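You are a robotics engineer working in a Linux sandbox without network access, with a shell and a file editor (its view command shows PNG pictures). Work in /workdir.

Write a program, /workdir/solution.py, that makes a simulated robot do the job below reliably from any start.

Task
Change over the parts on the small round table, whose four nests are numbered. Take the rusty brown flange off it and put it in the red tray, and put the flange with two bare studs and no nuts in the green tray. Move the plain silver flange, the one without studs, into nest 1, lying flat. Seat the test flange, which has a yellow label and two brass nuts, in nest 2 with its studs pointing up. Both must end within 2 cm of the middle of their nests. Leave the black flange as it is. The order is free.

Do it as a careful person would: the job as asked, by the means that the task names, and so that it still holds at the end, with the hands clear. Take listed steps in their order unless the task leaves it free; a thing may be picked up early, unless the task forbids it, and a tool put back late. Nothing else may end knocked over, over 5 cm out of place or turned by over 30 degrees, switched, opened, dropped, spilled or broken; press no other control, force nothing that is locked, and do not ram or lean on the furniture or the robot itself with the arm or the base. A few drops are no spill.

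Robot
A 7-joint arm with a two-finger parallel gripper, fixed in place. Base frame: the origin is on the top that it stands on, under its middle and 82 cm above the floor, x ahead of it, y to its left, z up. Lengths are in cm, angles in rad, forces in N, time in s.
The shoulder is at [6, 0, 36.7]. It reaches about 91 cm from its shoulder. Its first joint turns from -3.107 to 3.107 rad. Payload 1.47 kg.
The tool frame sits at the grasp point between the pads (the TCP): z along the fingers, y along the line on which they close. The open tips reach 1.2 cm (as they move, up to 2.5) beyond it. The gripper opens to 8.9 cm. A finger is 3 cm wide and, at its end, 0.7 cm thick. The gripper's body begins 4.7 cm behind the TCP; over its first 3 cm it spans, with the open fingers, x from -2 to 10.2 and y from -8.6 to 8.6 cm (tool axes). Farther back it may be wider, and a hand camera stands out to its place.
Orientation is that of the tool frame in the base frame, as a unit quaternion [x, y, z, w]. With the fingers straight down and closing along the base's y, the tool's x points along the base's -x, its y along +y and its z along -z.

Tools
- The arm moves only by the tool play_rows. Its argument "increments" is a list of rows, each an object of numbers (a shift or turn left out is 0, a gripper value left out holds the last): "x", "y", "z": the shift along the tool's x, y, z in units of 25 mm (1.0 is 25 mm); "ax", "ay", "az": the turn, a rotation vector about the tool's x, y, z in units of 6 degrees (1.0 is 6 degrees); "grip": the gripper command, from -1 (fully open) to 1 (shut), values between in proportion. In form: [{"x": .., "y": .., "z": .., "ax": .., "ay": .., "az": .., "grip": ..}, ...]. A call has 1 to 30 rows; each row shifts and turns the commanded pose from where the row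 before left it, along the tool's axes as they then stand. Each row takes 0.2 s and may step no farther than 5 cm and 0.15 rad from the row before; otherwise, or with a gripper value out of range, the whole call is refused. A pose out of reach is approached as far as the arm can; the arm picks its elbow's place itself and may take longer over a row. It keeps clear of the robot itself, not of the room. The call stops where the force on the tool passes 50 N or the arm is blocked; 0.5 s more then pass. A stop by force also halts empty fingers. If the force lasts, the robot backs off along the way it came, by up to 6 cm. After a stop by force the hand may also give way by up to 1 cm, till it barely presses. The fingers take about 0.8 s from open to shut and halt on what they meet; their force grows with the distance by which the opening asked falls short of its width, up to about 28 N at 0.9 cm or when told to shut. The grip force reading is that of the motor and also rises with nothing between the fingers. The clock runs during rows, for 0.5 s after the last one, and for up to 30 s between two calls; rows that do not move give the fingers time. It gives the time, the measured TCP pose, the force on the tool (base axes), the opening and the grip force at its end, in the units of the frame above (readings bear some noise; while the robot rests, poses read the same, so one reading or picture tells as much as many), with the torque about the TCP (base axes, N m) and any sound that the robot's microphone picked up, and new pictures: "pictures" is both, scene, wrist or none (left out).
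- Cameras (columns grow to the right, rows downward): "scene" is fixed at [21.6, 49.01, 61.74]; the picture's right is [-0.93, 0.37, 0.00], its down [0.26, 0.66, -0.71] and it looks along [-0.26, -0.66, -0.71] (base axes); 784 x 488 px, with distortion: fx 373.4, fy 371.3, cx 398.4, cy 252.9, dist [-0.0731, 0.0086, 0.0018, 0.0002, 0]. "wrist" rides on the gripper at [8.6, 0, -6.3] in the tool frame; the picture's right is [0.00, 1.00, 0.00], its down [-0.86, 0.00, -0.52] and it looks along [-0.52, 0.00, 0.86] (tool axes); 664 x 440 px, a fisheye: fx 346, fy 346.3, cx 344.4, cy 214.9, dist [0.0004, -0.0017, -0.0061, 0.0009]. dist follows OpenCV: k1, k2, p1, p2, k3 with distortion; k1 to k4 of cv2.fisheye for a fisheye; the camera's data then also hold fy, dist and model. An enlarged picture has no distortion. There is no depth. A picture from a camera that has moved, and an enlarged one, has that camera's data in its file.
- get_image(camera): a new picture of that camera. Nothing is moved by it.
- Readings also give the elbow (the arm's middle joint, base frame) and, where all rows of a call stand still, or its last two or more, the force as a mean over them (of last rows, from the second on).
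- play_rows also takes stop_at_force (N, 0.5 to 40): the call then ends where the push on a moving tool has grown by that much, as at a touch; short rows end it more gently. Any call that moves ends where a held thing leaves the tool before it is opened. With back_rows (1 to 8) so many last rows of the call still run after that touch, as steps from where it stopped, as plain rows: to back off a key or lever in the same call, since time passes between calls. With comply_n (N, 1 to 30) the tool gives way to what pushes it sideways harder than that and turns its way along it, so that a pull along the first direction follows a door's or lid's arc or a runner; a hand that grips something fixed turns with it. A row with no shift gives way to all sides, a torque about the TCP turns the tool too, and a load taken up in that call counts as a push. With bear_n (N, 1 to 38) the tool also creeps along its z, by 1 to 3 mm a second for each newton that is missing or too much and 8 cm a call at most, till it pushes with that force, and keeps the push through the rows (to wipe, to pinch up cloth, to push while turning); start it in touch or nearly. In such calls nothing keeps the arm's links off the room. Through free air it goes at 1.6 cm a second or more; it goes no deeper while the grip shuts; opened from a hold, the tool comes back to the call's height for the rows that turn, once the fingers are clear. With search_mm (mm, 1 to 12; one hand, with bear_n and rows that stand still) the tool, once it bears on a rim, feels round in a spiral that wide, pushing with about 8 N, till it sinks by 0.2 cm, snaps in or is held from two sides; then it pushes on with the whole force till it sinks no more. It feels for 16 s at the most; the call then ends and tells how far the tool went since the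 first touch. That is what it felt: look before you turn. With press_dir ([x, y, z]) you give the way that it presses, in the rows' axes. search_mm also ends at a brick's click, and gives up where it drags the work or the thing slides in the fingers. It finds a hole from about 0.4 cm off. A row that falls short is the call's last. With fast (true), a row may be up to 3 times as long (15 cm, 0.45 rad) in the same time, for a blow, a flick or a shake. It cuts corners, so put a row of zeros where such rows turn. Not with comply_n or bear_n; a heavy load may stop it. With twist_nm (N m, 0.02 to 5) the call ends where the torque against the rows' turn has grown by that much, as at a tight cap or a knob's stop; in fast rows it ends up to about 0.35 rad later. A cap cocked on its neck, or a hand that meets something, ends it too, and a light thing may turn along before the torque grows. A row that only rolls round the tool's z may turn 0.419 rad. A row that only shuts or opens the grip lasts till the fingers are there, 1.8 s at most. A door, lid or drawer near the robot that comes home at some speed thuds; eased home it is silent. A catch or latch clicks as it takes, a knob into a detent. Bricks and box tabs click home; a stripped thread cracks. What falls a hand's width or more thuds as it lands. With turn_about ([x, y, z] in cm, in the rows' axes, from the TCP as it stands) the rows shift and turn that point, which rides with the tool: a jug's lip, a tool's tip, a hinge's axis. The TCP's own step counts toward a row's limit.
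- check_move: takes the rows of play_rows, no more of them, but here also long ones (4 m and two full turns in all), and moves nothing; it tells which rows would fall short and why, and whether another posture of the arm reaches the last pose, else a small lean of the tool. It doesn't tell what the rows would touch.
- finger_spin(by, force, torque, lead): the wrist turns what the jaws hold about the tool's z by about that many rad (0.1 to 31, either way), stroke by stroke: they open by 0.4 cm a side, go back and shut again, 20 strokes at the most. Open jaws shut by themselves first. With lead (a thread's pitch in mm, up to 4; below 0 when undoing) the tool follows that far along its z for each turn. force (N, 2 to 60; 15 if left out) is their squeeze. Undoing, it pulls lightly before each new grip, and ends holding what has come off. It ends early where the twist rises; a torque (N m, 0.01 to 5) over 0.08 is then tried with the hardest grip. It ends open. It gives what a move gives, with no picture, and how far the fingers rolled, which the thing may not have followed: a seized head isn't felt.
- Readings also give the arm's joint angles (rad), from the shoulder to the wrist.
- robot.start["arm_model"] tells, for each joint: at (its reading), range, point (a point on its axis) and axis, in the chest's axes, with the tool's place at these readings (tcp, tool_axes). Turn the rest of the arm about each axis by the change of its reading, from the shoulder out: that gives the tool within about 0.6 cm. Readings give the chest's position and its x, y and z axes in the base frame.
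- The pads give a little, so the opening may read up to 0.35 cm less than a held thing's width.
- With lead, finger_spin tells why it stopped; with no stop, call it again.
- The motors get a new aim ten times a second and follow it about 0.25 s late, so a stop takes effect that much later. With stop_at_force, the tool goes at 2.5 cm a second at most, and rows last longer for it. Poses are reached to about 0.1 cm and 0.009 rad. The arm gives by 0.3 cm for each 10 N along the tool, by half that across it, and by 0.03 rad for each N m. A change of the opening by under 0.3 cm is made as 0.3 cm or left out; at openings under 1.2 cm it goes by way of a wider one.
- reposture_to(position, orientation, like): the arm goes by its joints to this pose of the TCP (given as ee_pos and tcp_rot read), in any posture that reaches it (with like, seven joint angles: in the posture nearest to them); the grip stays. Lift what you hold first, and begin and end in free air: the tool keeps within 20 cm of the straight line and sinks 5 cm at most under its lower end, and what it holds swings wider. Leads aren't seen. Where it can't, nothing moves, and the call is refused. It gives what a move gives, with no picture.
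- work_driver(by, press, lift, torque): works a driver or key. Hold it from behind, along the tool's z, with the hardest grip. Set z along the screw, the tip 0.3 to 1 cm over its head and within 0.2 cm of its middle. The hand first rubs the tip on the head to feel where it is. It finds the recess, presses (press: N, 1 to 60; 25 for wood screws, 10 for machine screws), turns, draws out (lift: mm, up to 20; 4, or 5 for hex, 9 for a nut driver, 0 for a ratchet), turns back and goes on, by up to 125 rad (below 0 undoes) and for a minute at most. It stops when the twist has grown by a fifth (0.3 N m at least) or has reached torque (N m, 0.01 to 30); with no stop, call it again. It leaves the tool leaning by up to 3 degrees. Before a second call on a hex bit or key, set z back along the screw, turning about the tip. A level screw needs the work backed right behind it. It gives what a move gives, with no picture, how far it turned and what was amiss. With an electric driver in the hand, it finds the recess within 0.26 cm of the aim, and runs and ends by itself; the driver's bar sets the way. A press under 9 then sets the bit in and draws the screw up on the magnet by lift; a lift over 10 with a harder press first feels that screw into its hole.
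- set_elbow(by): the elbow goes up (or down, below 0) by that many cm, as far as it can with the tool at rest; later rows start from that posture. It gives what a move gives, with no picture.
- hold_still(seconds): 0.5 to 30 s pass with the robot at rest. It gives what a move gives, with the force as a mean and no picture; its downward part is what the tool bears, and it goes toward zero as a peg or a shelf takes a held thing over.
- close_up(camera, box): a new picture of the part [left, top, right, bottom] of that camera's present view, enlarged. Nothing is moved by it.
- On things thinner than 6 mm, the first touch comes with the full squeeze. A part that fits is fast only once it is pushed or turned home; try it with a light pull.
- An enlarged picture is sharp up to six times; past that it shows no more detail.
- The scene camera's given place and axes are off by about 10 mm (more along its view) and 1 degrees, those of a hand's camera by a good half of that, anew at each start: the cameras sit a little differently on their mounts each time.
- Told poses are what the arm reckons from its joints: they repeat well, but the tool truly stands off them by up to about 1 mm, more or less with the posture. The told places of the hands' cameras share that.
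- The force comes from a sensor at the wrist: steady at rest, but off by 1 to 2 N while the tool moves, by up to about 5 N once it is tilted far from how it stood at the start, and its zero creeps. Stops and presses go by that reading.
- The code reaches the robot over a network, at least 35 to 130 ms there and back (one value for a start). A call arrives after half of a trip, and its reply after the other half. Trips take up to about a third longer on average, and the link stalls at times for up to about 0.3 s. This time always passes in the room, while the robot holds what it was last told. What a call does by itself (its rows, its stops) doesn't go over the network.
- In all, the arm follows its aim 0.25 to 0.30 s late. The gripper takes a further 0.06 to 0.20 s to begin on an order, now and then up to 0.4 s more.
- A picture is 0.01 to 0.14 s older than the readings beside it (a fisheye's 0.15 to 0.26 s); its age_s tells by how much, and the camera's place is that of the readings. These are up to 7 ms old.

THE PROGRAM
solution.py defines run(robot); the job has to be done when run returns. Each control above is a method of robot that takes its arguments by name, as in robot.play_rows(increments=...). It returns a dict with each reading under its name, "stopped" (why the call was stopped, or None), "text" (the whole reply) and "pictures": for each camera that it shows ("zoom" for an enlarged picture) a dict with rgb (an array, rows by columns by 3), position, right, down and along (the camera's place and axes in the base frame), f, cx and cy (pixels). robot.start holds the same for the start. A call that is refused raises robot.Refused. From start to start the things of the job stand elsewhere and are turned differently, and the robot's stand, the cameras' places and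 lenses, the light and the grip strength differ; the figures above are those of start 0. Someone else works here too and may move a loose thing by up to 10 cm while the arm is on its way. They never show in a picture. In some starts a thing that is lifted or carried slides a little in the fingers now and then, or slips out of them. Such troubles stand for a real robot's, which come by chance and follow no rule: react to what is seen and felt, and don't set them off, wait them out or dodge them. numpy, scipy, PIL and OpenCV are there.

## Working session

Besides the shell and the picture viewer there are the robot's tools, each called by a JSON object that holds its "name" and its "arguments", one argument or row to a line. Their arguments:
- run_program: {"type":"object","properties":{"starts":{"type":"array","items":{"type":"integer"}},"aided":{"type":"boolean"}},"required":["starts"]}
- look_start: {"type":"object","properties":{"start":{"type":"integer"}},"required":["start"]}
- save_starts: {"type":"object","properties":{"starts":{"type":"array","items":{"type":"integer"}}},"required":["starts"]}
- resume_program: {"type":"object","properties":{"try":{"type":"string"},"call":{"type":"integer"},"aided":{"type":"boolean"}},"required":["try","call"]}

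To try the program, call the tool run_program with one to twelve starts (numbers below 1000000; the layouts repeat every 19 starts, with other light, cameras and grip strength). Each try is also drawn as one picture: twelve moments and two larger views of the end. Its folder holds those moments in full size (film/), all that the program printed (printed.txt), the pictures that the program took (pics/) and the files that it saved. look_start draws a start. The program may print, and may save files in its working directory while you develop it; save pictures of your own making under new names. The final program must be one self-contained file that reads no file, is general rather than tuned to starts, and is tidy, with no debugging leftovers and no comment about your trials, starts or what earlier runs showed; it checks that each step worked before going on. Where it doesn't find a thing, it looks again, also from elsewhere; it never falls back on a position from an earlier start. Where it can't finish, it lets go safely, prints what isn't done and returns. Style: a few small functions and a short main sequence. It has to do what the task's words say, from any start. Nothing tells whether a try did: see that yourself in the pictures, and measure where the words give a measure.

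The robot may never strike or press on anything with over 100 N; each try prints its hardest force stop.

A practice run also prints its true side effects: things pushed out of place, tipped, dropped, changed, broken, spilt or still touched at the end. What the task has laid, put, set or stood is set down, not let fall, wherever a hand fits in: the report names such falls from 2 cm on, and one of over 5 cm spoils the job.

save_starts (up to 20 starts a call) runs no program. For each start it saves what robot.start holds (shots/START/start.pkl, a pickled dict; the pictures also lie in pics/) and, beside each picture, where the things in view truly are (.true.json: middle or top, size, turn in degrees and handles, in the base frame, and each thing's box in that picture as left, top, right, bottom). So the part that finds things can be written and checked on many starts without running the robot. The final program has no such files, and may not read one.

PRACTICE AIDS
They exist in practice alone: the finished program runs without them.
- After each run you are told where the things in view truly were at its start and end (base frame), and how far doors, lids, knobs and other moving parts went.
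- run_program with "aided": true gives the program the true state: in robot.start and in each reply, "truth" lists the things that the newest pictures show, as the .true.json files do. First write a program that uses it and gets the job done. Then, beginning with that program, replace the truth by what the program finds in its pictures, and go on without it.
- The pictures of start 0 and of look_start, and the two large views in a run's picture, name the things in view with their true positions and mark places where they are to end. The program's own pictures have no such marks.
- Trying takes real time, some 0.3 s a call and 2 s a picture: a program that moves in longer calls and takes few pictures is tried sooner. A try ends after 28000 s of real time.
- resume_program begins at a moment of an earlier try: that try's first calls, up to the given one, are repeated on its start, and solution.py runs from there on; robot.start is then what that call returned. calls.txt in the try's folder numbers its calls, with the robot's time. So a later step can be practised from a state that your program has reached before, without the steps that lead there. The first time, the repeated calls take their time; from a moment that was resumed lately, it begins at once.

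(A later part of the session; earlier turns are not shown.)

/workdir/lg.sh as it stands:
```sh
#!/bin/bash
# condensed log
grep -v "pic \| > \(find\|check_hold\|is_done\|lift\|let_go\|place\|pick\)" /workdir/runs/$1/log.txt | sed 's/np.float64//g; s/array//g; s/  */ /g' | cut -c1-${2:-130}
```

{"name": "run_program", "arguments": {
  "starts": [100,101,102,103,104,105,106]
}}

```text
start 100: the program ran to its end; ended at 733 s after 329 calls; force stops 0; side effects: none; picture: runs/014_start100/film.png
truly, at the start (base frame, cm): rusty flange middle [30.7, 14.4, 7.1], turned -122.0 degrees; red scrap tray top [6.5, -32.9, 0.3], turned -9.0 degrees; zinc-plated flange middle [38.2, 32.4, 7.1], turned 180.0 degrees; round table nest one top [28.7, 17.5, 6.8], turned -90.0 degrees; bare studded flange middle [37.3, 1.7, 8.5], turned -179.0 degrees; green tray top [25.7, 48.1, 0.3], turned 84.0 degrees; studded test flange middle [8.2, 41.8, 1.7], turned -90.0 degrees; round table nest two top [41.5, 4.7, 6.8], turned 0.0 degrees; blackened flange middle [54.3, 17.5, 7.1], turned 90.0 degrees; small round table middle [41.5, 17.5, 6.2], turned to -0.0 degrees (shut 0.0, open 360.0); green tray middle [25.7, 48.1, 2.0], turned 84.0 degrees; grey tray middle [50.0, 54.0, 2.0], turned -90.0 degrees; brass nut middle [8.2, 37.2, 1.0], turned -90.0 degrees; brass nut middle [8.2, 46.4, 1.0], turned -90.0 degrees
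truly, at the end (base frame, cm): rusty flange middle [10.7, -33.5, 0.7], turned 121.0 degrees; red scrap tray top [6.5, -32.9, 0.3], turned -9.0 degrees; zinc-plated flange middle [28.6, 17.6, 7.1], turned -90.0 degrees; round table nest one top [28.7, 17.5, 6.8], turned -90.0 degrees; bare studded flange middle [25.5, 46.2, 2.1], turned -120.0 degrees; green tray top [25.7, 48.1, 0.3], turned 84.0 degrees; studded test flange middle [41.6, 4.8, 8.5], turned -178.0 degrees; round table nest two top [41.5, 4.7, 6.8], turned 0.0 degrees; blackened flange middle [54.3, 17.5, 7.1], turned 90.0 degrees; brass nut middle [46.2, 4.9, 7.8], turned -178.0 degrees; brass nut middle [37.0, 4.6, 7.8], turned -178.0 degrees; small round table middle [41.5, 17.5, 6.2], turned to 0.0 degrees (shut 0.0, open 360.0); round table power switch middle [23.1, -4.8, 5.2], turned to 0.0 degrees (shut 0.0, open 90.0); scale pan middle [54.2, -20.0, 4.9], slid to -0.0 (shut 0.0, open 0.8)
truly, parts that move: small round table turns from 0 (shut) to 360 (open) degrees: -0 at the start, -0 to -0 on the way, 0 at the end; round table power switch turns from 0 (shut) to 90 (open) degrees: 0 at the start, 0 to 0 on the way, 0 at the end; round table index button slides from 0 (shut) to 4 (open) mm: -0 at the start, -0 to -0 on the way, -0 at the end; scale power button slides from 0 (shut) to 4 (open) mm: -0 at the start, -0 to -0 on the way, -0 at the end; scale pan slides from 0 (shut) to 8 (open) mm: -0 at the start, -0 to -0 on the way, -0 at the end; gauge plunger slides from 0 (shut) to 70 (open) mm: 0 at the start, 0 to 0 on the way, 0 at the end; scale tare button slides from 0 (shut) to 4 (open) mm: -0 at the start, -0 to -0 on the way, -0 at the end
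  129 ! stopped in row 5: the held thing left the tool; the commanded pose is now the measured one [] [43.82, 8.26, 16.52] [0.1, -0.2, -0.3] [0.461, 0.024, -0.243, 2.553,
  129 Trouble: the flange slipped out
  244 ! stopped in row 6: the held thing left the tool; the commanded pose is now the measured one [] [44.3, 3.34, 17.84] [0.1, 0.0, -0.2] [0.257, -0.017, -0.168, 2.548, 
  244 Trouble: the flange slipped out
  606 ! stopped in row 14: the held thing left the tool; the commanded pose is now the measured one [] [38.23, 19.49, 12.89] [-0.5, 0.4, 0.0] [0.67, 0.112, -0.122, 2.588,
  606 Trouble: the flange slipped out
  733 All four flanges are in place.

start 101: the program ran to its end; ended at 483 s after 214 calls; force stops 0; side effects: none; picture: runs/014_start101/film.png
truly, at the start (base frame, cm): rusty flange middle [28.7, 17.5, 7.1], turned -90.0 degrees; red scrap tray top [5.2, -34.0, 0.3], turned -105.0 degrees; zinc-plated flange middle [41.5, 30.3, 7.1], turned 180.0 degrees; round table nest one top [28.7, 17.5, 6.8], turned -90.0 degrees; bare studded flange middle [44.9, 7.6, 8.5], turned 69.0 degrees; green tray top [22.8, 42.3, 0.3], turned 93.0 degrees; studded test flange middle [0.1, 33.0, 1.7], turned -90.0 degrees; round table nest two top [41.5, 4.7, 6.8], turned 0.0 degrees; blackened flange middle [54.3, 17.5, 7.1], turned 90.0 degrees; small round table middle [41.5, 17.5, 6.2], turned to -0.0 degrees (shut 0.0, open 360.0); round table power switch middle [23.1, -4.8, 5.2], turned to 0.0 degrees (shut 0.0, open 90.0); round table index button middle [23.1, -10.9, 4.5], slid to -0.0 (shut 0.0, open 0.4); scale pan middle [54.2, -20.0, 4.9], slid to -0.0 (shut 0.0, open 0.8); scale power button middle [43.6, -22.2,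 4.1], slid to -0.0 (shut 0.0, open 0.4); counting scale middle [50.7, -20.0, 1.8], turned -90.0 degrees
truly, at the end (base frame, cm): rusty flange middle [6.3, -30.2, 0.7], turned 90.0 degrees; red scrap tray top [5.2, -34.0, 0.3], turned -105.0 degrees; zinc-plated flange middle [28.8, 17.7, 7.1], turned -90.0 degrees; round table nest one top [28.7, 17.5, 6.8], turned -90.0 degrees; bare studded flange middle [23.0, 40.5, 2.1], turned 60.0 degrees; green tray top [22.8, 42.3, 0.3], turned 93.0 degrees; studded test flange middle [41.7, 4.8, 8.5], turned 179.0 degrees; round table nest two top [41.5, 4.7, 6.8], turned 0.0 degrees; blackened flange middle [54.3, 17.5, 7.1], turned 90.0 degrees; brass nut middle [46.2, 4.7, 7.8], turned 179.0 degrees; brass nut middle [37.1, 4.8, 7.8], turned 179.0 degrees; small round table middle [41.5, 17.5, 6.2], turned to -0.0 degrees (shut 0.0, open 360.0); round table power switch middle [23.1, -4.8, 5.2], turned to 0.0 degrees (shut 0.0, open 90.0)
truly, parts that move: small round table turns from 0 (shut) to 360 (open) degrees: -0 at the start, -0 to -0 on the way, -0 at the end; round table power switch turns from 0 (shut) to 90 (open) degrees: 0 at the start, 0 to 0 on the way, 0 at the end; round table index button slides from 0 (shut) to 4 (open) mm: -0 at the start, -0 to -0 on the way, -0 at the end; scale pan slides from 0 (shut) to 8 (open) mm: -0 at the start, -0 to -0 on the way, -0 at the end; scale power button slides from 0 (shut) to 4 (open) mm: -0 at the start, -0 to -0 on the way, -0 at the end; scale tare button slides from 0 (shut) to 4 (open) mm: -0 at the start, -0 to -0 on the way, -0 at the end; gauge plunger slides from 0 (shut) to 70 (open) mm: 0 at the start, 0 to 0 on the way, 0 at the end
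  483 All four flanges are in place.

start 102: the program ran to its end; ended at 608 s after 251 calls; force stops 0; side effects: none; picture: runs/014_start102/film.png
truly, at the start (base frame, cm): rusty flange middle [31.3, 13.2, 7.1], turned -41.0 degrees; red scrap tray top [2.5, -32.1, 0.3], turned -12.0 degrees; zinc-plated flange middle [41.5, 30.3, 7.1], turned 180.0 degrees; round table nest one top [28.7, 17.5, 6.8], turned -90.0 degrees; bare studded flange middle [44.5, 8.4, 8.7], turned -97.0 degrees; green tray top [3.4, 55.8, 0.3], turned -86.0 degrees; studded test flange middle [5.3, 25.5, 1.7], turned -90.0 degrees; round table nest two top [41.5, 4.7, 6.8], turned 0.0 degrees; blackened flange middle [54.3, 17.5, 7.1], turned 90.0 degrees; small round table middle [41.5, 17.5, 6.2], turned to 0.0 degrees (shut 0.0, open 360.0); brass nut middle [5.3, 30.1, 1.0], turned -90.0 degrees; grey tray middle [50.0, 54.0, 2.0], turned -90.0 degrees; brass nut middle [5.3, 20.9, 1.0], turned -90.0 degrees
truly, at the end (base frame, cm): rusty flange middle [6.6, -32.8, 0.7], turned -59.0 degrees; red scrap tray top [2.5, -32.1, 0.3], turned -12.0 degrees; zinc-plated flange middle [28.7, 17.6, 7.1], turned -91.0 degrees; round table nest one top [28.7, 17.5, 6.8], turned -90.0 degrees; bare studded flange middle [3.5, 54.0, 2.1], turned 90.0 degrees; green tray top [3.4, 55.8, 0.3], turned -86.0 degrees; studded test flange middle [41.7, 4.8, 8.5], turned 180.0 degrees; round table nest two top [41.5, 4.7, 6.8], turned 0.0 degrees; blackened flange middle [54.3, 17.5, 7.1], turned 90.0 degrees; brass nut middle [46.3, 4.8, 7.8], turned 180.0 degrees; brass nut middle [37.1, 4.8, 7.8], turned 180.0 degrees; small round table middle [41.5, 17.5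, 6.2], turned to 0.0 degrees (shut 0.0, open 360.0); round table power switch middle [23.1, -4.8, 5.2], turned to 0.0 degrees (shut 0.0, open 90.0)
truly, parts that move: small round table turns from 0 (shut) to 360 (open) degrees: 0 at the start, 0 to 0 on the way, 0 at the end; round table power switch turns from 0 (shut) to 90 (open) degrees: 0 at the start, 0 to 0 on the way, 0 at the end; round table index button slides from 0 (shut) to 4 (open) mm: -0 at the start, -0 to -0 on the way, -0 at the end; scale power button slides from 0 (shut) to 4 (open) mm: -0 at the start, -0 to -0 on the way, -0 at the end; scale pan slides from 0 (shut) to 8 (open) mm: -0 at the start, -0 to -0 on the way, -0 at the end; gauge plunger slides from 0 (shut) to 70 (open) mm: 0 at the start, 0 to 0 on the way, 0 at the end; scale tare button slides from 0 (shut) to 4 (open) mm: -0 at the start, -0 to -0 on the way, -0 at the end
  280 Trouble: the bare-studded flange is no longer where it was
  608 All four flanges are in place.

start 103: the program ran to its end; ended at 578 s after 254 calls; force stops 0; side effects: none; picture: runs/014_start103/film.png
truly, at the start (base frame, cm): rusty flange middle [31.8, 3.1, 7.5], turned 58.0 degrees; zinc-plated flange middle [41.5, 15.3, 7.1], turned 180.0 degrees; round table nest one top [28.7, 2.5, 6.8], turned -90.0 degrees; bare studded flange middle [41.2, -10.3, 8.5], turned 0.0 degrees; green tray top [24.5, 32.7, 0.3], turned 62.0 degrees; studded test flange middle [-5.7, 39.5, 1.7], turned -90.0 degrees; round table nest two top [41.5, -10.3, 6.8], turned 0.0 degrees; blackened flange middle [54.3, 2.5, 7.1], turned 90.0 degrees; green tray middle [24.5, 32.7, 2.0], turned 62.0 degrees; small round table middle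 [41.5, 2.5, 6.2], turned to -0.0 degrees (shut 0.0, open 360.0); grey tray middle [50.0, 39.0, 2.0], turned -90.0 degrees
truly, at the end (base frame, cm): rusty flange middle [6.6, -30.8, 0.7], turned -90.0 degrees; red scrap tray top [7.0, -34.8, 0.3], turned -85.0 degrees; zinc-plated flange middle [28.8, 2.6, 7.1], turned -90.0 degrees; round table nest one top [28.7, 2.5, 6.8], turned -90.0 degrees; bare studded flange middle [23.7, 31.1, 2.1], turned 30.0 degrees; green tray top [24.5, 32.7, 0.3], turned 62.0 degrees; studded test flange middle [41.7, -10.2, 8.5], turned 178.0 degrees; round table nest two top [41.5, -10.3, 6.8], turned 0.0 degrees; blackened flange middle [54.3, 2.5, 7.1], turned 90.0 degrees; brass nut middle [46.3, -10.4, 7.8], turned 178.0 degrees; brass nut middle [37.1, -10.1, 7.8], turned 178.0 degrees; small round table middle [41.5, 2.5, 6.2], turned to -0.0 degrees (shut 0.0, open 360.0); round table power switch middle [23.1, -19.8, 5.2], turned to 0.0 degrees (shut 0.0, open 90.0); scale pan middle [54.2, -35.0, 4.9], slid to -0.0 (shut 0.0, open 0.8); round table index button middle [23.1, -25.9, 4.5], slid to -0.0 (shut 0.0, open 0.4)
truly, parts that move: small round table turns from 0 (shut) to 360 (open) degrees: -0 at the start, -0 to -0 on the way, -0 at the end; round table power switch turns from 0 (shut) to 90 (open) degrees: 0 at the start, 0 to 0 on the way, 0 at the end; round table index button slides from 0 (shut) to 4 (open) mm: -0 at the start, -0 to -0 on the way, -0 at the end; scale power button slides from 0 (shut) to 4 (open) mm: -0 at the start, -0 to -0 on the way, -0 at the end; scale pan slides from 0 (shut) to 8 (open) mm: -0 at the start, -0 to -0 on the way, -0 at the end; scale tare button slides from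 0 (shut) to 4 (open) mm: -0 at the start, -0 to -0 on the way, -0 at the end; gauge plunger slides from 0 (shut) to 70 (open) mm: 0 at the start, 0 to 0 on the way, 0 at the end
  239 Trouble: the bare-studded flange is no longer where it was
  578 All four flanges are in place.

start 104: the program ran to its end; ended at 592 s after 259 calls; force stops 0; side effects: none; picture: runs/014_start104/film.png
truly, at the start (base frame, cm): rusty flange middle [32.7, -2.4, 7.4], turned 51.0 degrees; zinc-plated flange middle [41.5, 10.3, 7.1], turned 180.0 degrees; round table nest one top [28.7, -2.5, 6.8], turned -90.0 degrees; bare studded flange middle [41.1, -15.2, 8.5], turned 0.0 degrees; green tray top [27.0, 24.4, 0.3], turned -79.0 degrees; studded test flange middle [7.8, 27.7, 1.7], turned -90.0 degrees; round table nest two top [41.5, -15.3, 6.8], turned 0.0 degrees; blackened flange middle [54.3, -2.5, 7.1], turned 90.0 degrees; green tray middle [27.0, 24.4, 2.0], turned -79.0 degrees; grey tray middle [50.0, 34.0, 2.0], turned -90.0 degrees; small round table middle [41.5, -2.5, 6.2], turned to -0.0 degrees (shut 0.0, open 360.0)
truly, at the end (base frame, cm): rusty flange middle [6.3, -44.0, 0.7], turned -90.0 degrees; red scrap tray top [4.5, -47.3, 0.3], turned 63.0 degrees; zinc-plated flange middle [28.8, -2.6, 7.1], turned 91.0 degrees; round table nest one top [28.7, -2.5, 6.8], turned -90.0 degrees; bare studded flange middle [27.4, 22.7, 2.1], turned 62.0 degrees; green tray top [27.0, 24.4, 0.3], turned -79.0 degrees; studded test flange middle [41.7, -15.2, 8.5], turned 179.0 degrees; round table nest two top [41.5, -15.3, 6.8], turned 0.0 degrees; blackened flange middle [54.3, -2.5, 7.1], turned 90.0 degrees; brass nut middle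 [46.3, -15.2, 7.8], turned 179.0 degrees; brass nut middle [37.1, -15.2, 7.8], turned 179.0 degrees; small round table middle [41.5, -2.5, 6.2], turned to 0.0 degrees (shut 0.0, open 360.0); round table power switch middle [23.1, -24.8, 5.2], turned to 0.0 degrees (shut 0.0, open 90.0); round table index button middle [23.1, -30.9, 4.5], slid to -0.0 (shut 0.0, open 0.4); scale pan middle [54.2, -40.0, 4.9], slid to -0.0 (shut 0.0, open 0.8)
truly, parts that move: small round table turns from 0 (shut) to 360 (open) degrees: -0 at the start, -0 to -0 on the way, 0 at the end; round table power switch turns from 0 (shut) to 90 (open) degrees: 0 at the start, 0 to 0 on the way, 0 at the end; round table index button slides from 0 (shut) to 4 (open) mm: -0 at the start, -0 to -0 on the way, -0 at the end; scale power button slides from 0 (shut) to 4 (open) mm: -0 at the start, -0 to -0 on the way, -0 at the end; scale pan slides from 0 (shut) to 8 (open) mm: -0 at the start, -0 to -0 on the way, -0 at the end; scale tare button slides from 0 (shut) to 4 (open) mm: -0 at the start, -0 to -0 on the way, -0 at the end; gauge plunger slides from 0 (shut) to 70 (open) mm: 0 at the start, 0 to 0 on the way, 0 at the end
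  247 Trouble: the bare-studded flange is no longer where it was
  592 All four flanges are in place.

start 105: the program ran to its end; ended at 693 s after 293 calls; force stops 0; side effects: none; picture: runs/014_start105/film.png
truly, at the start (base frame, cm): rusty flange middle [31.5, -2.0, 7.5], turned -52.0 degrees; zinc-plated flange middle [44.8, 12.3, 7.1], turned -180.0 degrees; round table nest one top [28.7, -2.5, 6.8], turned -90.0 degrees; bare studded flange middle [41.2, -15.3, 8.5], turned 0.0 degrees; green tray top [25.6, 34.7, 0.3], turned -101.0 degrees; studded test flange middle [-4.6, 39.8, 1.7], turned -90.0 degrees; round table nest two top [41.5, -15.3, 6.8], turned 0.0 degrees; blackened flange middle [54.3, -2.5, 7.1], turned 90.0 degrees; small round table middle [41.5, -2.5, 6.2], turned to -0.0 degrees (shut 0.0, open 360.0); round table power switch middle [23.1, -24.8, 5.2], turned to 0.0 degrees (shut 0.0, open 90.0); round table index button middle [23.1, -30.9, 4.5], slid to -0.0 (shut 0.0, open 0.4); scale pan middle [54.2, -40.0, 4.9], slid to -0.0 (shut 0.0, open 0.8); scale power button middle [43.6, -42.2, 4.1], slid to -0.0 (shut 0.0, open 0.4)
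truly, at the end (base frame, cm): rusty flange middle [6.9, -47.5, 0.7], turned -60.0 degrees; red scrap tray top [4.3, -50.2, 0.3], turned 50.0 degrees; zinc-plated flange middle [28.9, -2.6, 7.1], turned -91.0 degrees; round table nest one top [28.7, -2.5, 6.8], turned -90.0 degrees; bare studded flange middle [25.3, 32.9, 2.1], turned 60.0 degrees; green tray top [25.6, 34.7, 0.3], turned -101.0 degrees; studded test flange middle [41.6, -15.3, 8.5], turned 179.0 degrees; round table nest two top [41.5, -15.3, 6.8], turned 0.0 degrees; blackened flange middle [54.3, -2.5, 7.1], turned 90.0 degrees; brass nut middle [46.2, -15.4, 7.8], turned 179.0 degrees; brass nut middle [37.0, -15.2, 7.8], turned 179.0 degrees; small round table middle [41.5, -2.5, 6.2], turned to -0.0 degrees (shut 0.0, open 360.0); round table power switch middle [23.1, -24.8, 5.2], turned to 0.0 degrees (shut 0.0, open 90.0); round table index button middle [23.1, -30.9, 4.5], slid to -0.0 (shut 0.0, open 0.4); scale pan middle [54.2, -40.0, 4.9], slid to -0.0 (shut 0.0, open 0.8)
truly, parts that move: small round table turns from 0 (shut) to 360 (open) degrees: -0 at the start, -0 to -0 on the way, -0 at the end; round table power switch turns from 0 (shut) to 90 (open) degrees: 0 at the start, 0 to 0 on the way, 0 at the end; round table index button slides from 0 (shut) to 4 (open) mm: -0 at the start, -0 to -0 on the way, -0 at the end; scale pan slides from 0 (shut) to 8 (open) mm: -0 at the start, -0 to -0 on the way, -0 at the end; scale power button slides from 0 (shut) to 4 (open) mm: -0 at the start, -0 to -0 on the way, -0 at the end; scale tare button slides from 0 (shut) to 4 (open) mm: -0 at the start, -0 to -0 on the way, -0 at the end; gauge plunger slides from 0 (shut) to 70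 (open) mm: 0 at the start, 0 to 0 on the way, 0 at the end
  134 ! stopped in row 4: the held thing left the tool; the commanded pose is now the measured one [] [41.76, -10.3, 14.69] [-0.1, 0.0, -0.3] [0.84, 0.096, -1.096, 2.599,
  134 Trouble: the flange slipped out
  477 ! stopped in row 4: the held thing left the tool; the commanded pose is now the measured one [] [0.75, 40.77, 12.22] [0.0, -0.1, -0.4] [0.794, 0.349, 0.853, 2.438, 
  477 Trouble: the flange slipped out
  528 ! stopped in row 26: the held thing left the tool; the commanded pose is now the measured one [] [41.92, -14.98, 12.91] [-0.2, -0.2, 0.0] [0.433, 0.232, -0.794, 2.4
  528 Trouble: the flange slipped out
  565 ! stopped in row 6: the held thing left the tool; the commanded pose is now the measured one [] [41.0, -15.3, 11.08] [0.1, 0.1, -0.1] [-0.438, 0.176, 0.026, 2.587, 
  565 Trouble: the flange slipped out
  693 All four flanges are in place.

start 106: the program ran to its end; ended at 798 s after 353 calls; force stops 0; side effects: none; picture: runs/014_start106/film.png
truly, at the start (base frame, cm): rusty flange middle [31.7, 14.3, 7.1], turned 41.0 degrees; red scrap tray top [2.6, -35.4, 0.3], turned 105.0 degrees; zinc-plated flange middle [41.5, 30.3, 7.1], turned 180.0 degrees; round table nest one top [28.7, 17.5, 6.8], turned -90.0 degrees; bare studded flange middle [41.2, 4.7, 8.5], turned 0.0 degrees; green tray top [22.1, 45.0, 0.3], turned -85.0 degrees; studded test flange middle [0.4, 43.9, 1.7], turned -90.0 degrees; round table nest two top [41.5, 4.7, 6.8], turned 0.0 degrees; blackened flange middle [54.3, 17.5, 7.1], turned 90.0 degrees; small round table middle [41.5, 17.5, 6.2], turned to -0.0 degrees (shut 0.0, open 360.0); round table power switch middle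 [23.1, -4.8, 5.2], turned to 0.0 degrees (shut 0.0, open 90.0); round table index button middle [23.1, -10.9, 4.5], slid to -0.0 (shut 0.0, open 0.4)
truly, at the end (base frame, cm): rusty flange middle [3.2, -37.5, 0.7], turned -89.0 degrees; red scrap tray top [2.6, -35.4, 0.3], turned 105.0 degrees; zinc-plated flange middle [28.8, 17.6, 7.1], turned -90.0 degrees; round table nest one top [28.7, 17.5, 6.8], turned -90.0 degrees; bare studded flange middle [22.3, 43.2, 2.1], turned 60.0 degrees; green tray top [22.1, 45.0, 0.3], turned -85.0 degrees; studded test flange middle [41.7, 4.8, 8.5], turned 179.0 degrees; round table nest two top [41.5, 4.7, 6.8], turned 0.0 degrees; blackened flange middle [54.3, 17.5, 7.1], turned 90.0 degrees; brass nut middle [46.3, 4.8, 7.8], turned 179.0 degrees; brass nut middle [37.1, 4.9, 7.8], turned 179.0 degrees; small round table middle [41.5, 17.5, 6.2], turned to -0.0 degrees (shut 0.0, open 360.0); round table power switch middle [23.1, -4.8, 5.2], turned to 0.0 degrees (shut 0.0, open 90.0)
truly, parts that move: small round table turns from 0 (shut) to 360 (open) degrees: -0 at the start, -0 to -0 on the way, -0 at the end; round table power switch turns from 0 (shut) to 90 (open) degrees: 0 at the start, 0 to 0 on the way, 0 at the end; round table index button slides from 0 (shut) to 4 (open) mm: -0 at the start, -0 to -0 on the way, -0 at the end; scale power button slides from 0 (shut) to 4 (open) mm: -0 at the start, -0 to -0 on the way, -0 at the end; scale pan slides from 0 (shut) to 8 (open) mm: -0 at the start, -0 to -0 on the way, -0 at the end; scale tare button slides from 0 (shut) to 4 (open) mm: -0 at the start, -0 to -0 on the way, -0 at the end; gauge plunger slides from 0 (shut) to 70 (open) mm: 0 at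 the start, 0 to 0 on the way, 0 at the end
   68 ! stopped in row 5: the held thing left the tool; the commanded pose is now the measured one [] [38.96, 16.69, 10.57] [-0.1, 0.3, -0.2] [0.456, 0.173, 0.01, 2.611, 
   68 Trouble: the flange slipped out
  105 Trouble: the rusty flange is no longer where it was
  151 ! stopped in row 15: the held thing left the tool; the commanded pose is now the measured one [] [40.45, 17.28, 11.97] [-0.1, 0.6, -0.1] [0.902, 0.176, -0.415, 2.56
  151 Trouble: the flange slipped out
  387 ! stopped in row 8: the held thing left the tool; the commanded pose is now the measured one [] [30.75, 36.58, 12.11] [-0.2, -0.1, 0.2] [1.086, 0.293, -0.105, 2.354
  387 Trouble: the flange slipped out
  604 ! stopped in row 4: the held thing left the tool; the commanded pose is now the measured one [] [7.25, 43.66, 12.38] [0.1, 0.4, 0.1] [1.044, 0.309, 0.473, 2.368, -0
  604 Trouble: the flange slipped out
  654 ! stopped in row 4: the held thing left the tool; the commanded pose is now the measured one [] [0.71, 44.16, 2.76] [0.2, 0.2, 0.2] [1.587, 0.578, 0.08, 2.297, -0.1
  654 Trouble: the flange slipped out
  798 All four flanges are in place.
```

```bash
cd /workdir; for r in 014_start102 014_start103 014_start104 013_start6; do echo $r; ./lg.sh $r 120 | grep -B3 -A3 "no longer"; done
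```

```text
014_start102
 259 find [3.51, 55.71, 0.0, 93.09, 0.0]
 271 find [41.61, 17.4, 7.13, 1.06, 0.58]
 271 grasp cost 0.6 ((7.1), (0.2), ([ 41.6, 17.4, 8.6, -25. , -0. , 0.4]))
 280 Trouble: the bare-studded flange is no longer where it was
 295 find [3.53, 55.71, 0.0, 93.12, 0.0]
 318 find [35.01, 17.42, 7.02, 1.47, 2.59]
 318 grasp cost -3.3 ((7.1), (0.3), ([ 35. , 17.4, 8.6, -29.5, 0. , -0.3]))
014_start103
 220 find [24.48, 32.61, 0.0, 62.5, 0.0]
 231 find [41.51, 2.46, 7.02, 179.65, 0.67]
 231 grasp cost 0.6 ((7.1), (0.3), ([41.5, 2.5, 8.6, -4.3, 0. , 0.4]))
 239 Trouble: the bare-studded flange is no longer where it was
 251 find [24.5, 32.62, 0.0, 62.45, 0.0]
 274 find [41.11, -3.77, 6.94, 169.9, 2.47]
 274 grasp cost 0.1 ((7.1), (1.3), ([41.1, -3.8, 8.7, 5.2, 0. , -2.1]))
014_start104
 228 find [26.93, 24.49, 0.0, 100.99, 0.0]
 239 find [41.59, -2.52, 7.03, -0.91, 0.65]
 239 grasp cost 0.7 ((7.1), (0.2), ([41.6, -2.5, 8.6, 3.1, -0. , 0.3]))
 247 Trouble: the bare-studded flange is no longer where it was
 259 find [26.91, 24.49, 0.0, 101.06, 0.0]
 282 find [34.88, -2.56, 6.92, -0.0, 2.28]
 282 grasp cost -3.3 ((7.1), (0.4), ([34.9, -2.6, 8.6, 5.1, -0. , 0.1]))
013_start6
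 235 find [22.81, 42.17, 0.0, 93.28, 0.0]
 246 find [41.6, 17.29, 7.09, 58.92, 0.77]
 246 grasp cost 0.8 ((7.1), (0.3), ([41.6, 17.3, 8.6, 33. , -0. , 0.7]))
 253 Trouble: the bare-studded flange is no longer where it was
 265 find [22.81, 42.18, 0.0, 93.21, 0.0]
 287 find [47.57, 23.91, 6.82, 62.75, 0.99]
 287 grasp cost -1.8 ((7.1), (1.7), ([47.6, 24.4, 8.7, 58.3, -0. , 1. ]))
```

View /workdir/runs/014_start106/film.png

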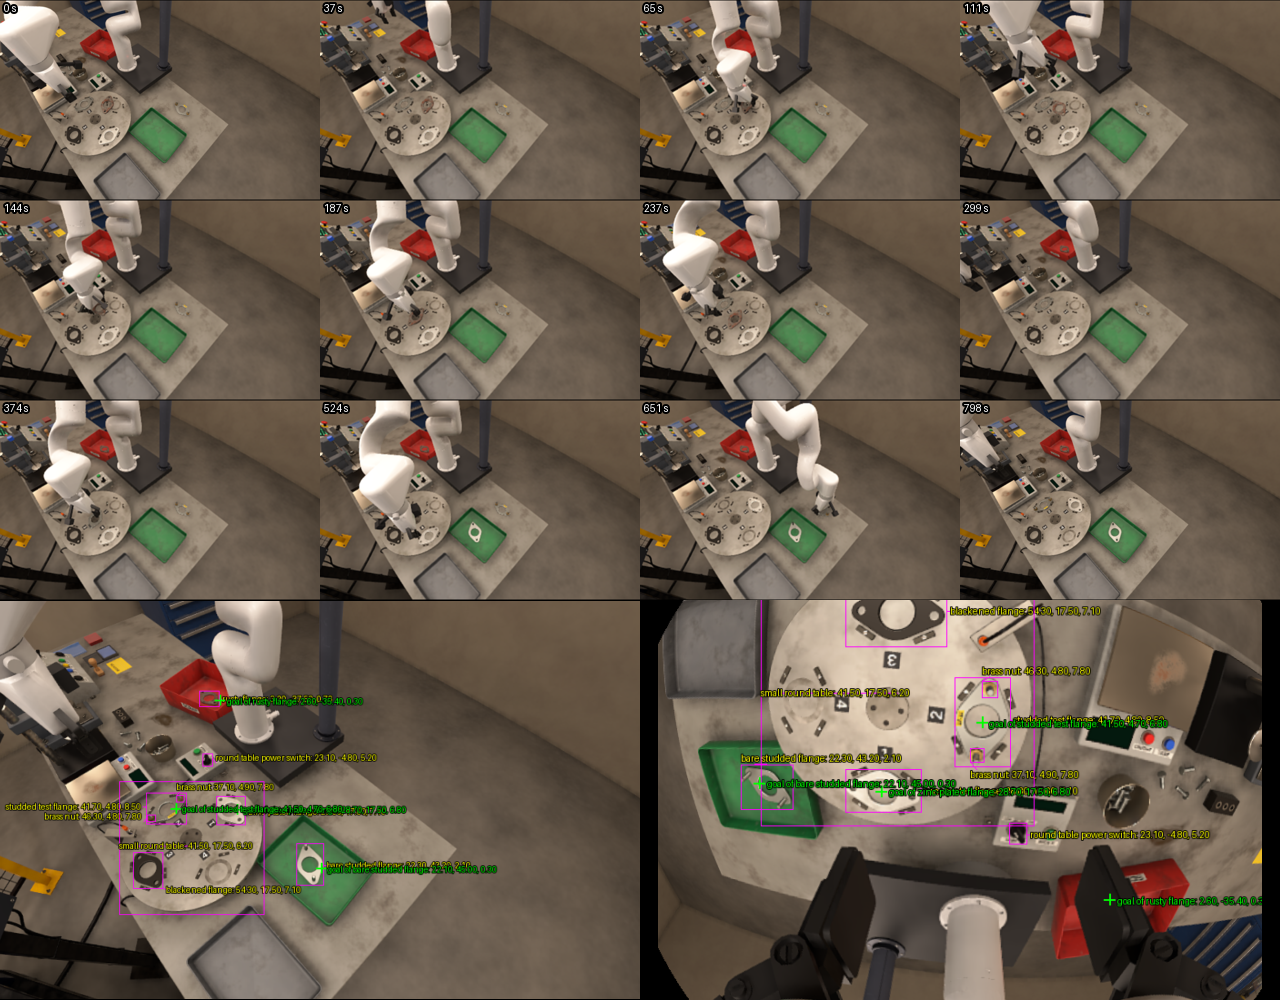

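{"name": "run_program", "arguments": {
  "starts": [107,109,110,111,112,113]
}}

```text
start 107: the program ran to its end; ended at 583 s after 255 calls; force stops 0; side effects: none; picture: runs/015_start107/film.png
truly, at the start (base frame, cm): rusty flange middle [28.7, -7.5, 7.1], turned -90.0 degrees; red scrap tray top [1.4, -40.9, 0.3], turned -96.0 degrees; zinc-plated flange middle [41.5, 5.3, 7.1], turned 180.0 degrees; round table nest one top [28.7, -7.5, 6.8], turned -90.0 degrees; bare studded flange middle [41.2, -20.3, 8.5], turned 0.0 degrees; green tray top [25.2, 21.2, 0.3], turned -104.0 degrees; studded test flange middle [-2.9, 27.2, 1.7], turned -90.0 degrees; round table nest two top [41.5, -20.3, 6.8], turned 0.0 degrees; blackened flange middle [54.3, -7.5, 7.1], turned 90.0 degrees; small round table middle [41.5, -7.5, 6.2], turned to -0.0 degrees (shut 0.0, open 360.0); round table power switch middle [23.1, -29.8, 5.2], turned to 0.0 degrees (shut 0.0, open 90.0); round table index button middle [23.1, -35.9, 4.5], slid to -0.0 (shut 0.0, open 0.4); green tray middle [25.2, 21.2, 2.0], turned -104.0 degrees
truly, at the end (base frame, cm): rusty flange middle [2.0, -37.0, 0.7], turned -90.0 degrees; red scrap tray top [1.4, -40.9, 0.3], turned -96.0 degrees; zinc-plated flange middle [28.7, -7.7, 7.1], turned 90.0 degrees; round table nest one top [28.7, -7.5, 6.8], turned -90.0 degrees; bare studded flange middle [24.8, 19.5, 2.1], turned 62.0 degrees; green tray top [25.2, 21.2, 0.3], turned -104.0 degrees; studded test flange middle [41.5, -20.2, 8.5], turned -180.0 degrees; round table nest two top [41.5, -20.3, 6.8], turned 0.0 degrees; blackened flange middle [54.3, -7.5, 7.1], turned 90.0 degrees; brass nut middle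 [36.9, -20.2, 7.8], turned -180.0 degrees; brass nut middle [46.1, -20.2, 7.8], turned -180.0 degrees; small round table middle [41.5, -7.5, 6.2], turned to -0.0 degrees (shut 0.0, open 360.0); round table power switch middle [23.1, -29.8, 5.2], turned to 0.0 degrees (shut 0.0, open 90.0); round table index button middle [23.1, -35.9, 4.5], slid to -0.0 (shut 0.0, open 0.4)
truly, parts that move: small round table turns from 0 (shut) to 360 (open) degrees: -0 at the start, -0 to -0 on the way, -0 at the end; round table power switch turns from 0 (shut) to 90 (open) degrees: 0 at the start, 0 to 0 on the way, 0 at the end; round table index button slides from 0 (shut) to 4 (open) mm: -0 at the start, -0 to -0 on the way, -0 at the end; scale power button slides from 0 (shut) to 4 (open) mm: -0 at the start, -0 to -0 on the way, -0 at the end; scale pan slides from 0 (shut) to 8 (open) mm: -0 at the start, -0 to -0 on the way, -0 at the end; scale tare button slides from 0 (shut) to 4 (open) mm: -0 at the start, -0 to -0 on the way, -0 at the end; gauge plunger slides from 0 (shut) to 70 (open) mm: 0 at the start, 0 to 0 on the way, 0 at the end
  116 Trouble: the rusty flange is no longer where it was
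  583 All four flanges are in place.

start 109: the program ran to its end; ended at 474 s after 204 calls; force stops 0; side effects: none; picture: runs/015_start109/film.png
truly, at the start (base frame, cm): rusty flange middle [31.3, 4.1, 7.1], turned 139.0 degrees; red scrap tray top [4.2, -38.4, 0.3], turned -92.0 degrees; zinc-plated flange middle [38.2, 22.3, 7.1], turned 180.0 degrees; round table nest one top [28.7, 7.5, 6.8], turned -90.0 degrees; bare studded flange middle [42.2, -6.0, 8.7], turned 98.0 degrees; green tray top [21.3, 21.3, 0.3], turned -95.0 degrees; studded test flange middle [0.7, 37.1, 1.7], turned -90.0 degrees; round table nest two top [41.5, -5.3, 6.8], turned 0.0 degrees; blackened flange middle [51.9, 11.1, 7.1], turned 110.0 degrees; grey tray middle [50.0, 44.0, 2.0], turned -90.0 degrees; green tray middle [21.3, 21.3, 2.0], turned -95.0 degrees; brass nut middle [0.7, 41.7, 1.0], turned -90.0 degrees; small round table middle [41.5, 7.5, 6.2], turned to 0.0 degrees (shut 0.0, open 360.0); brass nut middle [0.7, 32.5, 1.0], turned -90.0 degrees
truly, at the end (base frame, cm): rusty flange middle [4.1, -40.5, 0.7], turned 90.0 degrees; red scrap tray top [4.2, -38.4, 0.3], turned -92.0 degrees; zinc-plated flange middle [28.8, 7.4, 7.1], turned 90.0 degrees; round table nest one top [28.7, 7.5, 6.8], turned -90.0 degrees; bare studded flange middle [21.7, 25.6, 2.1], turned -60.0 degrees; green tray top [21.3, 21.3, 0.3], turned -95.0 degrees; studded test flange middle [41.6, -5.2, 8.5], turned 179.0 degrees; round table nest two top [41.5, -5.3, 6.8], turned 0.0 degrees; blackened flange middle [51.9, 11.1, 7.1], turned 110.0 degrees; brass nut middle [46.2, -5.3, 7.8], turned 179.0 degrees; brass nut middle [37.0, -5.1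, 7.8], turned 179.0 degrees; small round table middle [41.5, 7.5, 6.2], turned to 0.0 degrees (shut 0.0, open 360.0); round table power switch middle [23.1, -14.8, 5.2], turned to 0.0 degrees (shut 0.0, open 90.0); scale pan middle [54.2, -30.0, 4.9], slid to -0.0 (shut 0.0, open 0.8)
truly, parts that move: small round table turns from 0 (shut) to 360 (open) degrees: 0 at the start, 0 to 0 on the way, 0 at the end; round table power switch turns from 0 (shut) to 90 (open) degrees: 0 at the start, 0 to 0 on the way, 0 at the end; round table index button slides from 0 (shut) to 4 (open) mm: -0 at the start, -0 to -0 on the way, -0 at the end; scale power button slides from 0 (shut) to 4 (open) mm: -0 at the start, -0 to -0 on the way, -0 at the end; scale pan slides from 0 (shut) to 8 (open) mm: -0 at the start, -0 to -0 on the way, -0 at the end; gauge plunger slides from 0 (shut) to 70 (open) mm: 0 at the start, 0 to 0 on the way, 0 at the end; scale tare button slides from 0 (shut) to 4 (open) mm: -0 at the start, -0 to -0 on the way, -0 at the end
  474 All four flanges are in place.

start 110: the program ran to its end; ended at 545 s after 251 calls; force stops 0; side effects: none; picture: runs/015_start110/film.png
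truly, at the start (base frame, cm): rusty flange middle [47.5, -28.7, 7.1], turned 180.0 degrees; red scrap tray top [32.7, -3.7, 0.3], turned -107.0 degrees; zinc-plated flange middle [60.3, -41.5, 7.1], turned 90.0 degrees; round table nest one top [47.5, -28.7, 6.8], turned 180.0 degrees; bare studded flange middle [34.7, -41.2, 8.5], turned -90.0 degrees; green tray top [66.3, -10.1, 0.3], turned 104.0 degrees; studded test flange middle [90.3, -2.6, 1.7], turned 180.0 degrees; round table nest two top [34.7, -41.5, 6.8], turned -90.0 degrees; blackened flange middle [47.5, -54.3, 7.1], turned 0.0 degrees; red scrap tray middle [32.7, -3.7, 4.5], turned -107.0 degrees; green tray middle [66.3, -10.1, 2.0], turned 104.0 degrees; round table power switch middle [25.2, -23.1, 5.2], turned to 0.0 degrees (shut 0.0, open 90.0); round table index button middle [19.1, -23.1, 4.5], slid to -0.0 (shut 0.0, open 0.4); small round table middle [47.5, -41.5, 6.2], turned to -0.0 degrees (shut 0.0, open 360.0)
truly, at the end (base frame, cm): rusty flange middle [33.8, 0.3, 0.7], turned -151.0 degrees; red scrap tray top [32.6, -3.7, 0.3], turned -107.0 degrees; zinc-plated flange middle [47.6, -28.8, 7.1], turned 179.0 degrees; round table nest one top [47.5, -28.7, 6.8], turned 180.0 degrees; bare studded flange middle [66.9, -12.1, 2.1], turned 1.0 degrees; green tray top [66.3, -10.1, 0.3], turned 104.0 degrees; studded test flange middle [34.8, -41.7, 8.5], turned 90.0 degrees; round table nest two top [34.7, -41.5, 6.8], turned -90.0 degrees; blackened flange middle [47.5, -54.3, 7.1], turned 0.0 degrees; brass nut middle [34.7, -37.1, 7.8], turned 94.0 degrees; brass nut middle [34.8, -46.3, 7.8], turned 90.0 degrees; round table power switch middle [25.2, -23.1, 5.2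], turned to 0.0 degrees (shut 0.0, open 90.0); round table index button middle [19.1, -23.1, 4.5], slid to -0.0 (shut 0.0, open 0.4); small round table middle [47.5, -41.5, 6.2], turned to 0.0 degrees (shut 0.0, open 360.0); scale power button middle [7.8, -43.6, 4.1], slid to -0.0 (shut 0.0, open 0.4); stud middle [7.5, -31.1, 2.0], turned -177.0 degrees
truly, parts that move: round table power switch turns from 0 (shut) to 90 (open) degrees: 0 at the start, 0 to 0 on the way, 0 at the end; round table index button slides from 0 (shut) to 4 (open) mm: -0 at the start, -0 to -0 on the way, -0 at the end; small round table turns from 0 (shut) to 360 (open) degrees: -0 at the start, -0 to -0 on the way, 0 at the end; scale power button slides from 0 (shut) to 4 (open) mm: -0 at the start, -0 to -0 on the way, -0 at the end; scale pan slides from 0 (shut) to 8 (open) mm: -0 at the start, -0 to -0 on the way, -0 at the end; scale tare button slides from 0 (shut) to 4 (open) mm: -0 at the start, -0 to -0 on the way, -0 at the end
  227 Trouble: the bare-studded flange is no longer where it was
  428 Trouble: the fingers missed the test flange
  545 All four flanges are in place.

start 111: the program ran to its end; ended at 674 s after 293 calls; force stops 0; side effects: none; picture: runs/015_start111/film.png
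truly, at the start (base frame, cm): rusty flange middle [66.5, -30.2, 7.3], turned 26.0 degrees; red scrap tray top [35.9, -2.9, 0.3], turned -87.0 degrees; zinc-plated flange middle [77.9, -37.7, 7.1], turned 89.0 degrees; round table nest one top [67.5, -28.7, 6.8], turned 180.0 degrees; bare studded flange middle [54.8, -41.2, 8.5], turned -90.0 degrees; green tray top [92.4, -18.8, 0.3], turned 175.0 degrees; studded test flange middle [83.5, 5.2, 1.7], turned 180.0 degrees; round table nest two top [54.7, -41.5, 6.8], turned -90.0 degrees; blackened flange middle [71.2, -51.9, 7.1], turned 56.0 degrees; red scrap tray middle [35.9, -2.9, 4.5], turned -87.0 degrees
truly, at the end (base frame, cm): rusty flange middle [36.1, -7.0, 0.7], turned -30.0 degrees; red scrap tray top [35.9, -2.9, 0.3], turned -87.0 degrees; zinc-plated flange middle [67.6, -28.7, 7.1], turned -180.0 degrees; round table nest one top [67.5, -28.7, 6.8], turned 180.0 degrees; bare studded flange middle [88.8, -18.5, 2.1], turned -40.0 degrees; green tray top [92.4, -19.0, 0.3], turned 176.0 degrees; studded test flange middle [54.8, -41.5, 8.5], turned -90.0 degrees; round table nest two top [54.7, -41.5, 6.8], turned -90.0 degrees; blackened flange middle [71.2, -51.9, 7.1], turned 56.0 degrees; round table index button middle [39.1, -23.1, 4.5], slid to -0.0 (shut 0.0, open 0.4); round table power switch middle [45.2, -23.1, 5.2], turned to 0.0 degrees (shut 0.0, open 90.0); brass nut middle [54.8, -36.9, 7.8], turned -90.0 degrees; stud middle [27.5, -31.1, 2.0], turned -177.0 degrees; stud middle [26.1, -30.0, 2.1], turned -2.0 degrees; steel cup middle [27.0, -31.0, 2.5], turned 180.0 degrees; stud middle [27.0, -28.8, 1.1], turned 85.0 degrees
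truly, parts that move: small round table turns from 0 (shut) to 360 (open) degrees: 0 at the start, 0 to 0 on the way, 0 at the end; round table power switch turns from 0 (shut) to 90 (open) degrees: 0 at the start, 0 to 0 on the way, 0 at the end; round table index button slides from 0 (shut) to 4 (open) mm: -0 at the start, -0 to -0 on the way, -0 at the end; scale pan slides from 0 (shut) to 8 (open) mm: -0 at the start, -0 to -0 on the way, -0 at the end; scale power button slides from 0 (shut) to 4 (open) mm: -0 at the start, -0 to -0 on the way, -0 at the end
  128 ! stopped in row 22: the held thing left the tool; the commanded pose is now the measured one [] [63.28, -42.02, 12.43] [-0.2, -0.1, -0.1] [-0.457, 1.155, -0.316, 0
  128 Trouble: the flange slipped out
  134 ! None ['out of reach, approached as far as the arm can: row 5 (row 5: the arm is stretched; short by 1.8 cm and 0.0 rad)'] [63.36, -41.5, 28.85] [0.2, -0.2, 0.5] [
  232 ! stopped in row 4: the held thing left the tool; the commanded pose is now the measured one [] [62.83, -14.37, 14.45] [-0.1, 0.1, -0.3] [0.225, 0.951, -0.586, 1.28
  232 Trouble: the flange slipped out
  397 ! stopped in row 9: the held thing left the tool; the commanded pose is now the measured one [] [78.74, -13.22, 13.07] [-0.2, 0.1, -0.2] [-0.316, 0.962, 0.218, 1.31
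  397 Trouble: the flange slipped out
  472 ! stopped in row 8: the held thing left the tool; the commanded pose is now the measured one [] [75.83, -20.12, 13.92] [0.0, 0.3, 0.1] [0.019, 0.96, -0.332, 1.321, 
  472 Trouble: the flange slipped out
  510 ! stopped in row 4: the held thing left the tool; the commanded pose is now the measured one [] [73.07, -15.67, 3.3] [0.0, 0.3, 0.3] [-0.297, 1.194, 0.12, 1.038, -0
  510 Trouble: the flange slipped out
  517 ! None ['out of reach, approached as far as the arm can: row 10 (row 10: the arm is stretched; short by 1.0 cm and 0.0 rad)'] [72.93, -15.57, 35.09] [0.0, 0.3, 0.7]
  560 ! stopped in row 13: the held thing left the tool; the commanded pose is now the measured one [] [56.5, -37.92, 13.41] [-0.1, 0.3, 0.2] [-0.374, 0.792, -0.347, 1.51
  560 Trouble: the flange slipped out
  674 All four flanges are in place.

start 112: the program ran to its end; ended at 555 s after 244 calls; force stops 0; side effects: none; picture: runs/015_start112/film.png
truly, at the start (base frame, cm): rusty flange middle [30.6, -0.9, 7.1], turned 72.0 degrees; zinc-plated flange middle [41.5, 15.3, 7.1], turned 180.0 degrees; round table nest one top [28.7, 2.5, 6.8], turned -90.0 degrees; bare studded flange middle [42.0, -10.2, 8.5], turned 177.0 degrees; green tray top [24.8, 36.5, 0.3], turned -97.0 degrees; studded test flange middle [-4.9, 37.4, 1.7], turned -90.0 degrees; round table nest two top [41.5, -10.3, 6.8], turned 0.0 degrees; blackened flange middle [54.3, 2.5, 7.1], turned 90.0 degrees; small round table middle [41.5, 2.5, 6.2], turned to 0.0 degrees (shut 0.0, open 360.0); grey tray middle [50.0, 39.0, 2.0], turned -90.0 degrees; green tray middle [24.8, 36.5, 2.0], turned -97.0 degrees
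truly, at the end (base frame, cm): rusty flange middle [1.2, -48.2, 0.7], turned -90.0 degrees; zinc-plated flange middle [28.8, 2.7, 7.1], turned -90.0 degrees; round table nest one top [28.7, 2.5, 6.8], turned -90.0 degrees; bare studded flange middle [24.6, 34.6, 2.1], turned -120.0 degrees; green tray top [24.8, 36.5, 0.3], turned -97.0 degrees; studded test flange middle [41.7, -10.3, 8.5], turned 180.0 degrees; round table nest two top [41.5, -10.3, 6.8], turned 0.0 degrees; blackened flange middle [54.3, 2.5, 7.1], turned 90.0 degrees; brass nut middle [46.3, -10.3, 7.8], turned 180.0 degrees; brass nut middle [37.1, -10.3, 7.8], turned 180.0 degrees; small round table middle [41.5, 2.5, 6.2], turned to 0.0 degrees (shut 0.0, open 360.0); round table power switch middle [23.1, -19.8, 5.2], turned to 0.0 degrees (shut 0.0, open 90.0); scale pan middle [54.2, -35.0, 4.9], slid to -0.0 (shut 0.0, open 0.8); round table index button middle [23.1, -25.9, 4.5], slid to -0.0 (shut 0.0, open 0.4)
truly, parts that move: small round table turns from 0 (shut) to 360 (open) degrees: 0 at the start, 0 to 0 on the way, 0 at the end; round table power switch turns from 0 (shut) to 90 (open) degrees: 0 at the start, 0 to 0 on the way, 0 at the end; round table index button slides from 0 (shut) to 4 (open) mm: -0 at the start, -0 to -0 on the way, -0 at the end; scale power button slides from 0 (shut) to 4 (open) mm: -0 at the start, -0 to -0 on the way, -0 at the end; scale pan slides from 0 (shut) to 8 (open) mm: -0 at the start, -0 to -0 on the way, -0 at the end; gauge plunger slides from 0 (shut) to 70 (open) mm: 0 at the start, 0 to 0 on the way, 0 at the end; scale tare button slides from 0 (shut) to 4 (open) mm: -0 at the start, -0 to -0 on the way, -0 at the end
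   73 ! stopped in row 7: the held thing left the tool; the commanded pose is now the measured one [] [41.67, 2.62, 10.71] [-0.3, 0.0, -0.1] [0.195, 0.136, -0.113, 2.667,
   73 Trouble: the flange slipped out
  251 ! stopped in row 9: the held thing left the tool; the commanded pose is now the measured one [] [41.25, 2.53, 10.87] [0.0, -0.3, 0.1] [1.944, -0.37, -1.998, 2.623, 
  251 Trouble: the flange slipped out
  555 All four flanges are in place.

start 113: the program ran to its end; ended at 835 s after 369 calls; force stops 0; side effects: none; picture: runs/015_start113/film.png
truly, at the start (base frame, cm): rusty flange middle [32.1, 6.4, 7.1], turned 105.0 degrees; zinc-plated flange middle [41.5, 15.3, 7.1], turned 180.0 degrees; round table nest one top [28.7, 2.5, 6.8], turned -90.0 degrees; bare studded flange middle [45.7, -7.3, 8.5], turned 115.0 degrees; green tray top [21.8, 36.7, 0.3], turned -91.0 degrees; studded test flange middle [-0.5, 38.5, 1.7], turned -90.0 degrees; round table nest two top [41.5, -10.3, 6.8], turned 0.0 degrees; blackened flange middle [54.3, 2.5, 7.1], turned 90.0 degrees; small round table middle [41.5, 2.5, 6.2], turned to -0.0 degrees (shut 0.0, open 360.0); grey tray middle [50.0, 39.0, 2.0], turned -90.0 degrees
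truly, at the end (base frame, cm): rusty flange middle [0.2, -35.0, 0.7], turned 90.0 degrees; red scrap tray top [-0.7, -38.9, 0.3], turned -102.0 degrees; zinc-plated flange middle [28.8, 2.6, 7.1], turned -91.0 degrees; round table nest one top [28.7, 2.5, 6.8], turned -90.0 degrees; bare studded flange middle [22.0, 34.8, 2.1], turned -120.0 degrees; green tray top [21.8, 36.7, 0.3], turned -91.0 degrees; studded test flange middle [41.6, -10.3, 8.5], turned -180.0 degrees; round table nest two top [41.5, -10.3, 6.8], turned 0.0 degrees; blackened flange middle [54.3, 2.5, 7.1], turned 90.0 degrees; brass nut middle [46.2, -10.3, 7.8], turned -180.0 degrees; brass nut middle [37.0, -10.3, 7.8], turned -180.0 degrees; small round table middle [41.5, 2.5, 6.2], turned to -0.0 degrees (shut 0.0, open 360.0); round table power switch middle [23.1, -19.8, 5.2], turned to 0.0 degrees (shut 0.0, open 90.0); scale pan middle [54.2, -35.0, 4.9], slid to -0.0 (shut 0.0, open 0.8); round table index button middle [23.1, -25.9, 4.5], slid to -0.0 (shut 0.0, open 0.4)
truly, parts that move: small round table turns from 0 (shut) to 360 (open) degrees: -0 at the start, -0 to -0 on the way, -0 at the end; round table power switch turns from 0 (shut) to 90 (open) degrees: 0 at the start, 0 to 0 on the way, 0 at the end; round table index button slides from 0 (shut) to 4 (open) mm: -0 at the start, -0 to -0 on the way, -0 at the end; scale power button slides from 0 (shut) to 4 (open) mm: -0 at the start, -0 to -0 on the way, -0 at the end; scale pan slides from 0 (shut) to 8 (open) mm: -0 at the start, -0 to -0 on the way, -0 at the end; scale tare button slides from 0 (shut) to 4 (open) mm: -0 at the start, -0 to -0 on the way, -0 at the end; gauge plunger slides from 0 (shut) to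 70 (open) mm: 0 at the start, 0 to 0 on the way, 0 at the end
   66 ! stopped in row 4: the held thing left the tool; the commanded pose is now the measured one [] [32.08, 6.41, 9.56] [0.0, -0.5, 2.7] [0.269, -0.026, -0.031, 2.964, 
   66 Trouble: the flange slipped out
  251 ! stopped in row 5: the held thing left the tool; the commanded pose is now the measured one [] [43.1, -1.35, 12.76] [-0.2, -0.1, -0.4] [-0.518, 0.108, 0.461, 2.62,
  251 Trouble: the flange slipped out
  294 ! stopped in row 6: the held thing left the tool; the commanded pose is now the measured one [] [43.08, -1.11, 12.88] [0.6, 0.1, -0.2] [0.01, 0.112, -0.033, 2.58, -
  294 Trouble: the flange slipped out
  327 Trouble: the bare-studded flange is no longer where it was
  424 ! stopped in row 7: the held thing left the tool; the commanded pose is now the measured one [] [37.34, 19.41, 11.96] [0.4, 0.1, -0.3] [0.431, 0.12, 0.119, 2.623, -
  424 Trouble: the flange slipped out
  583 ! stopped in row 5: the held thing left the tool; the commanded pose is now the measured one [] [39.64, 12.33, 12.23] [0.2, 0.3, 0.4] [0.927, 0.101, -0.55, 2.656, 0
  583 Trouble: the flange slipped out
  620 ! stopped in row 5: the held thing left the tool; the commanded pose is now the measured one [] [39.78, 12.32, 12.22] [0.2, 0.1, 0.3] [0.236, 0.089, 0.112, 2.653, -
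  620 Trouble: the flange slipped out
  835 All four flanges are in place.
```

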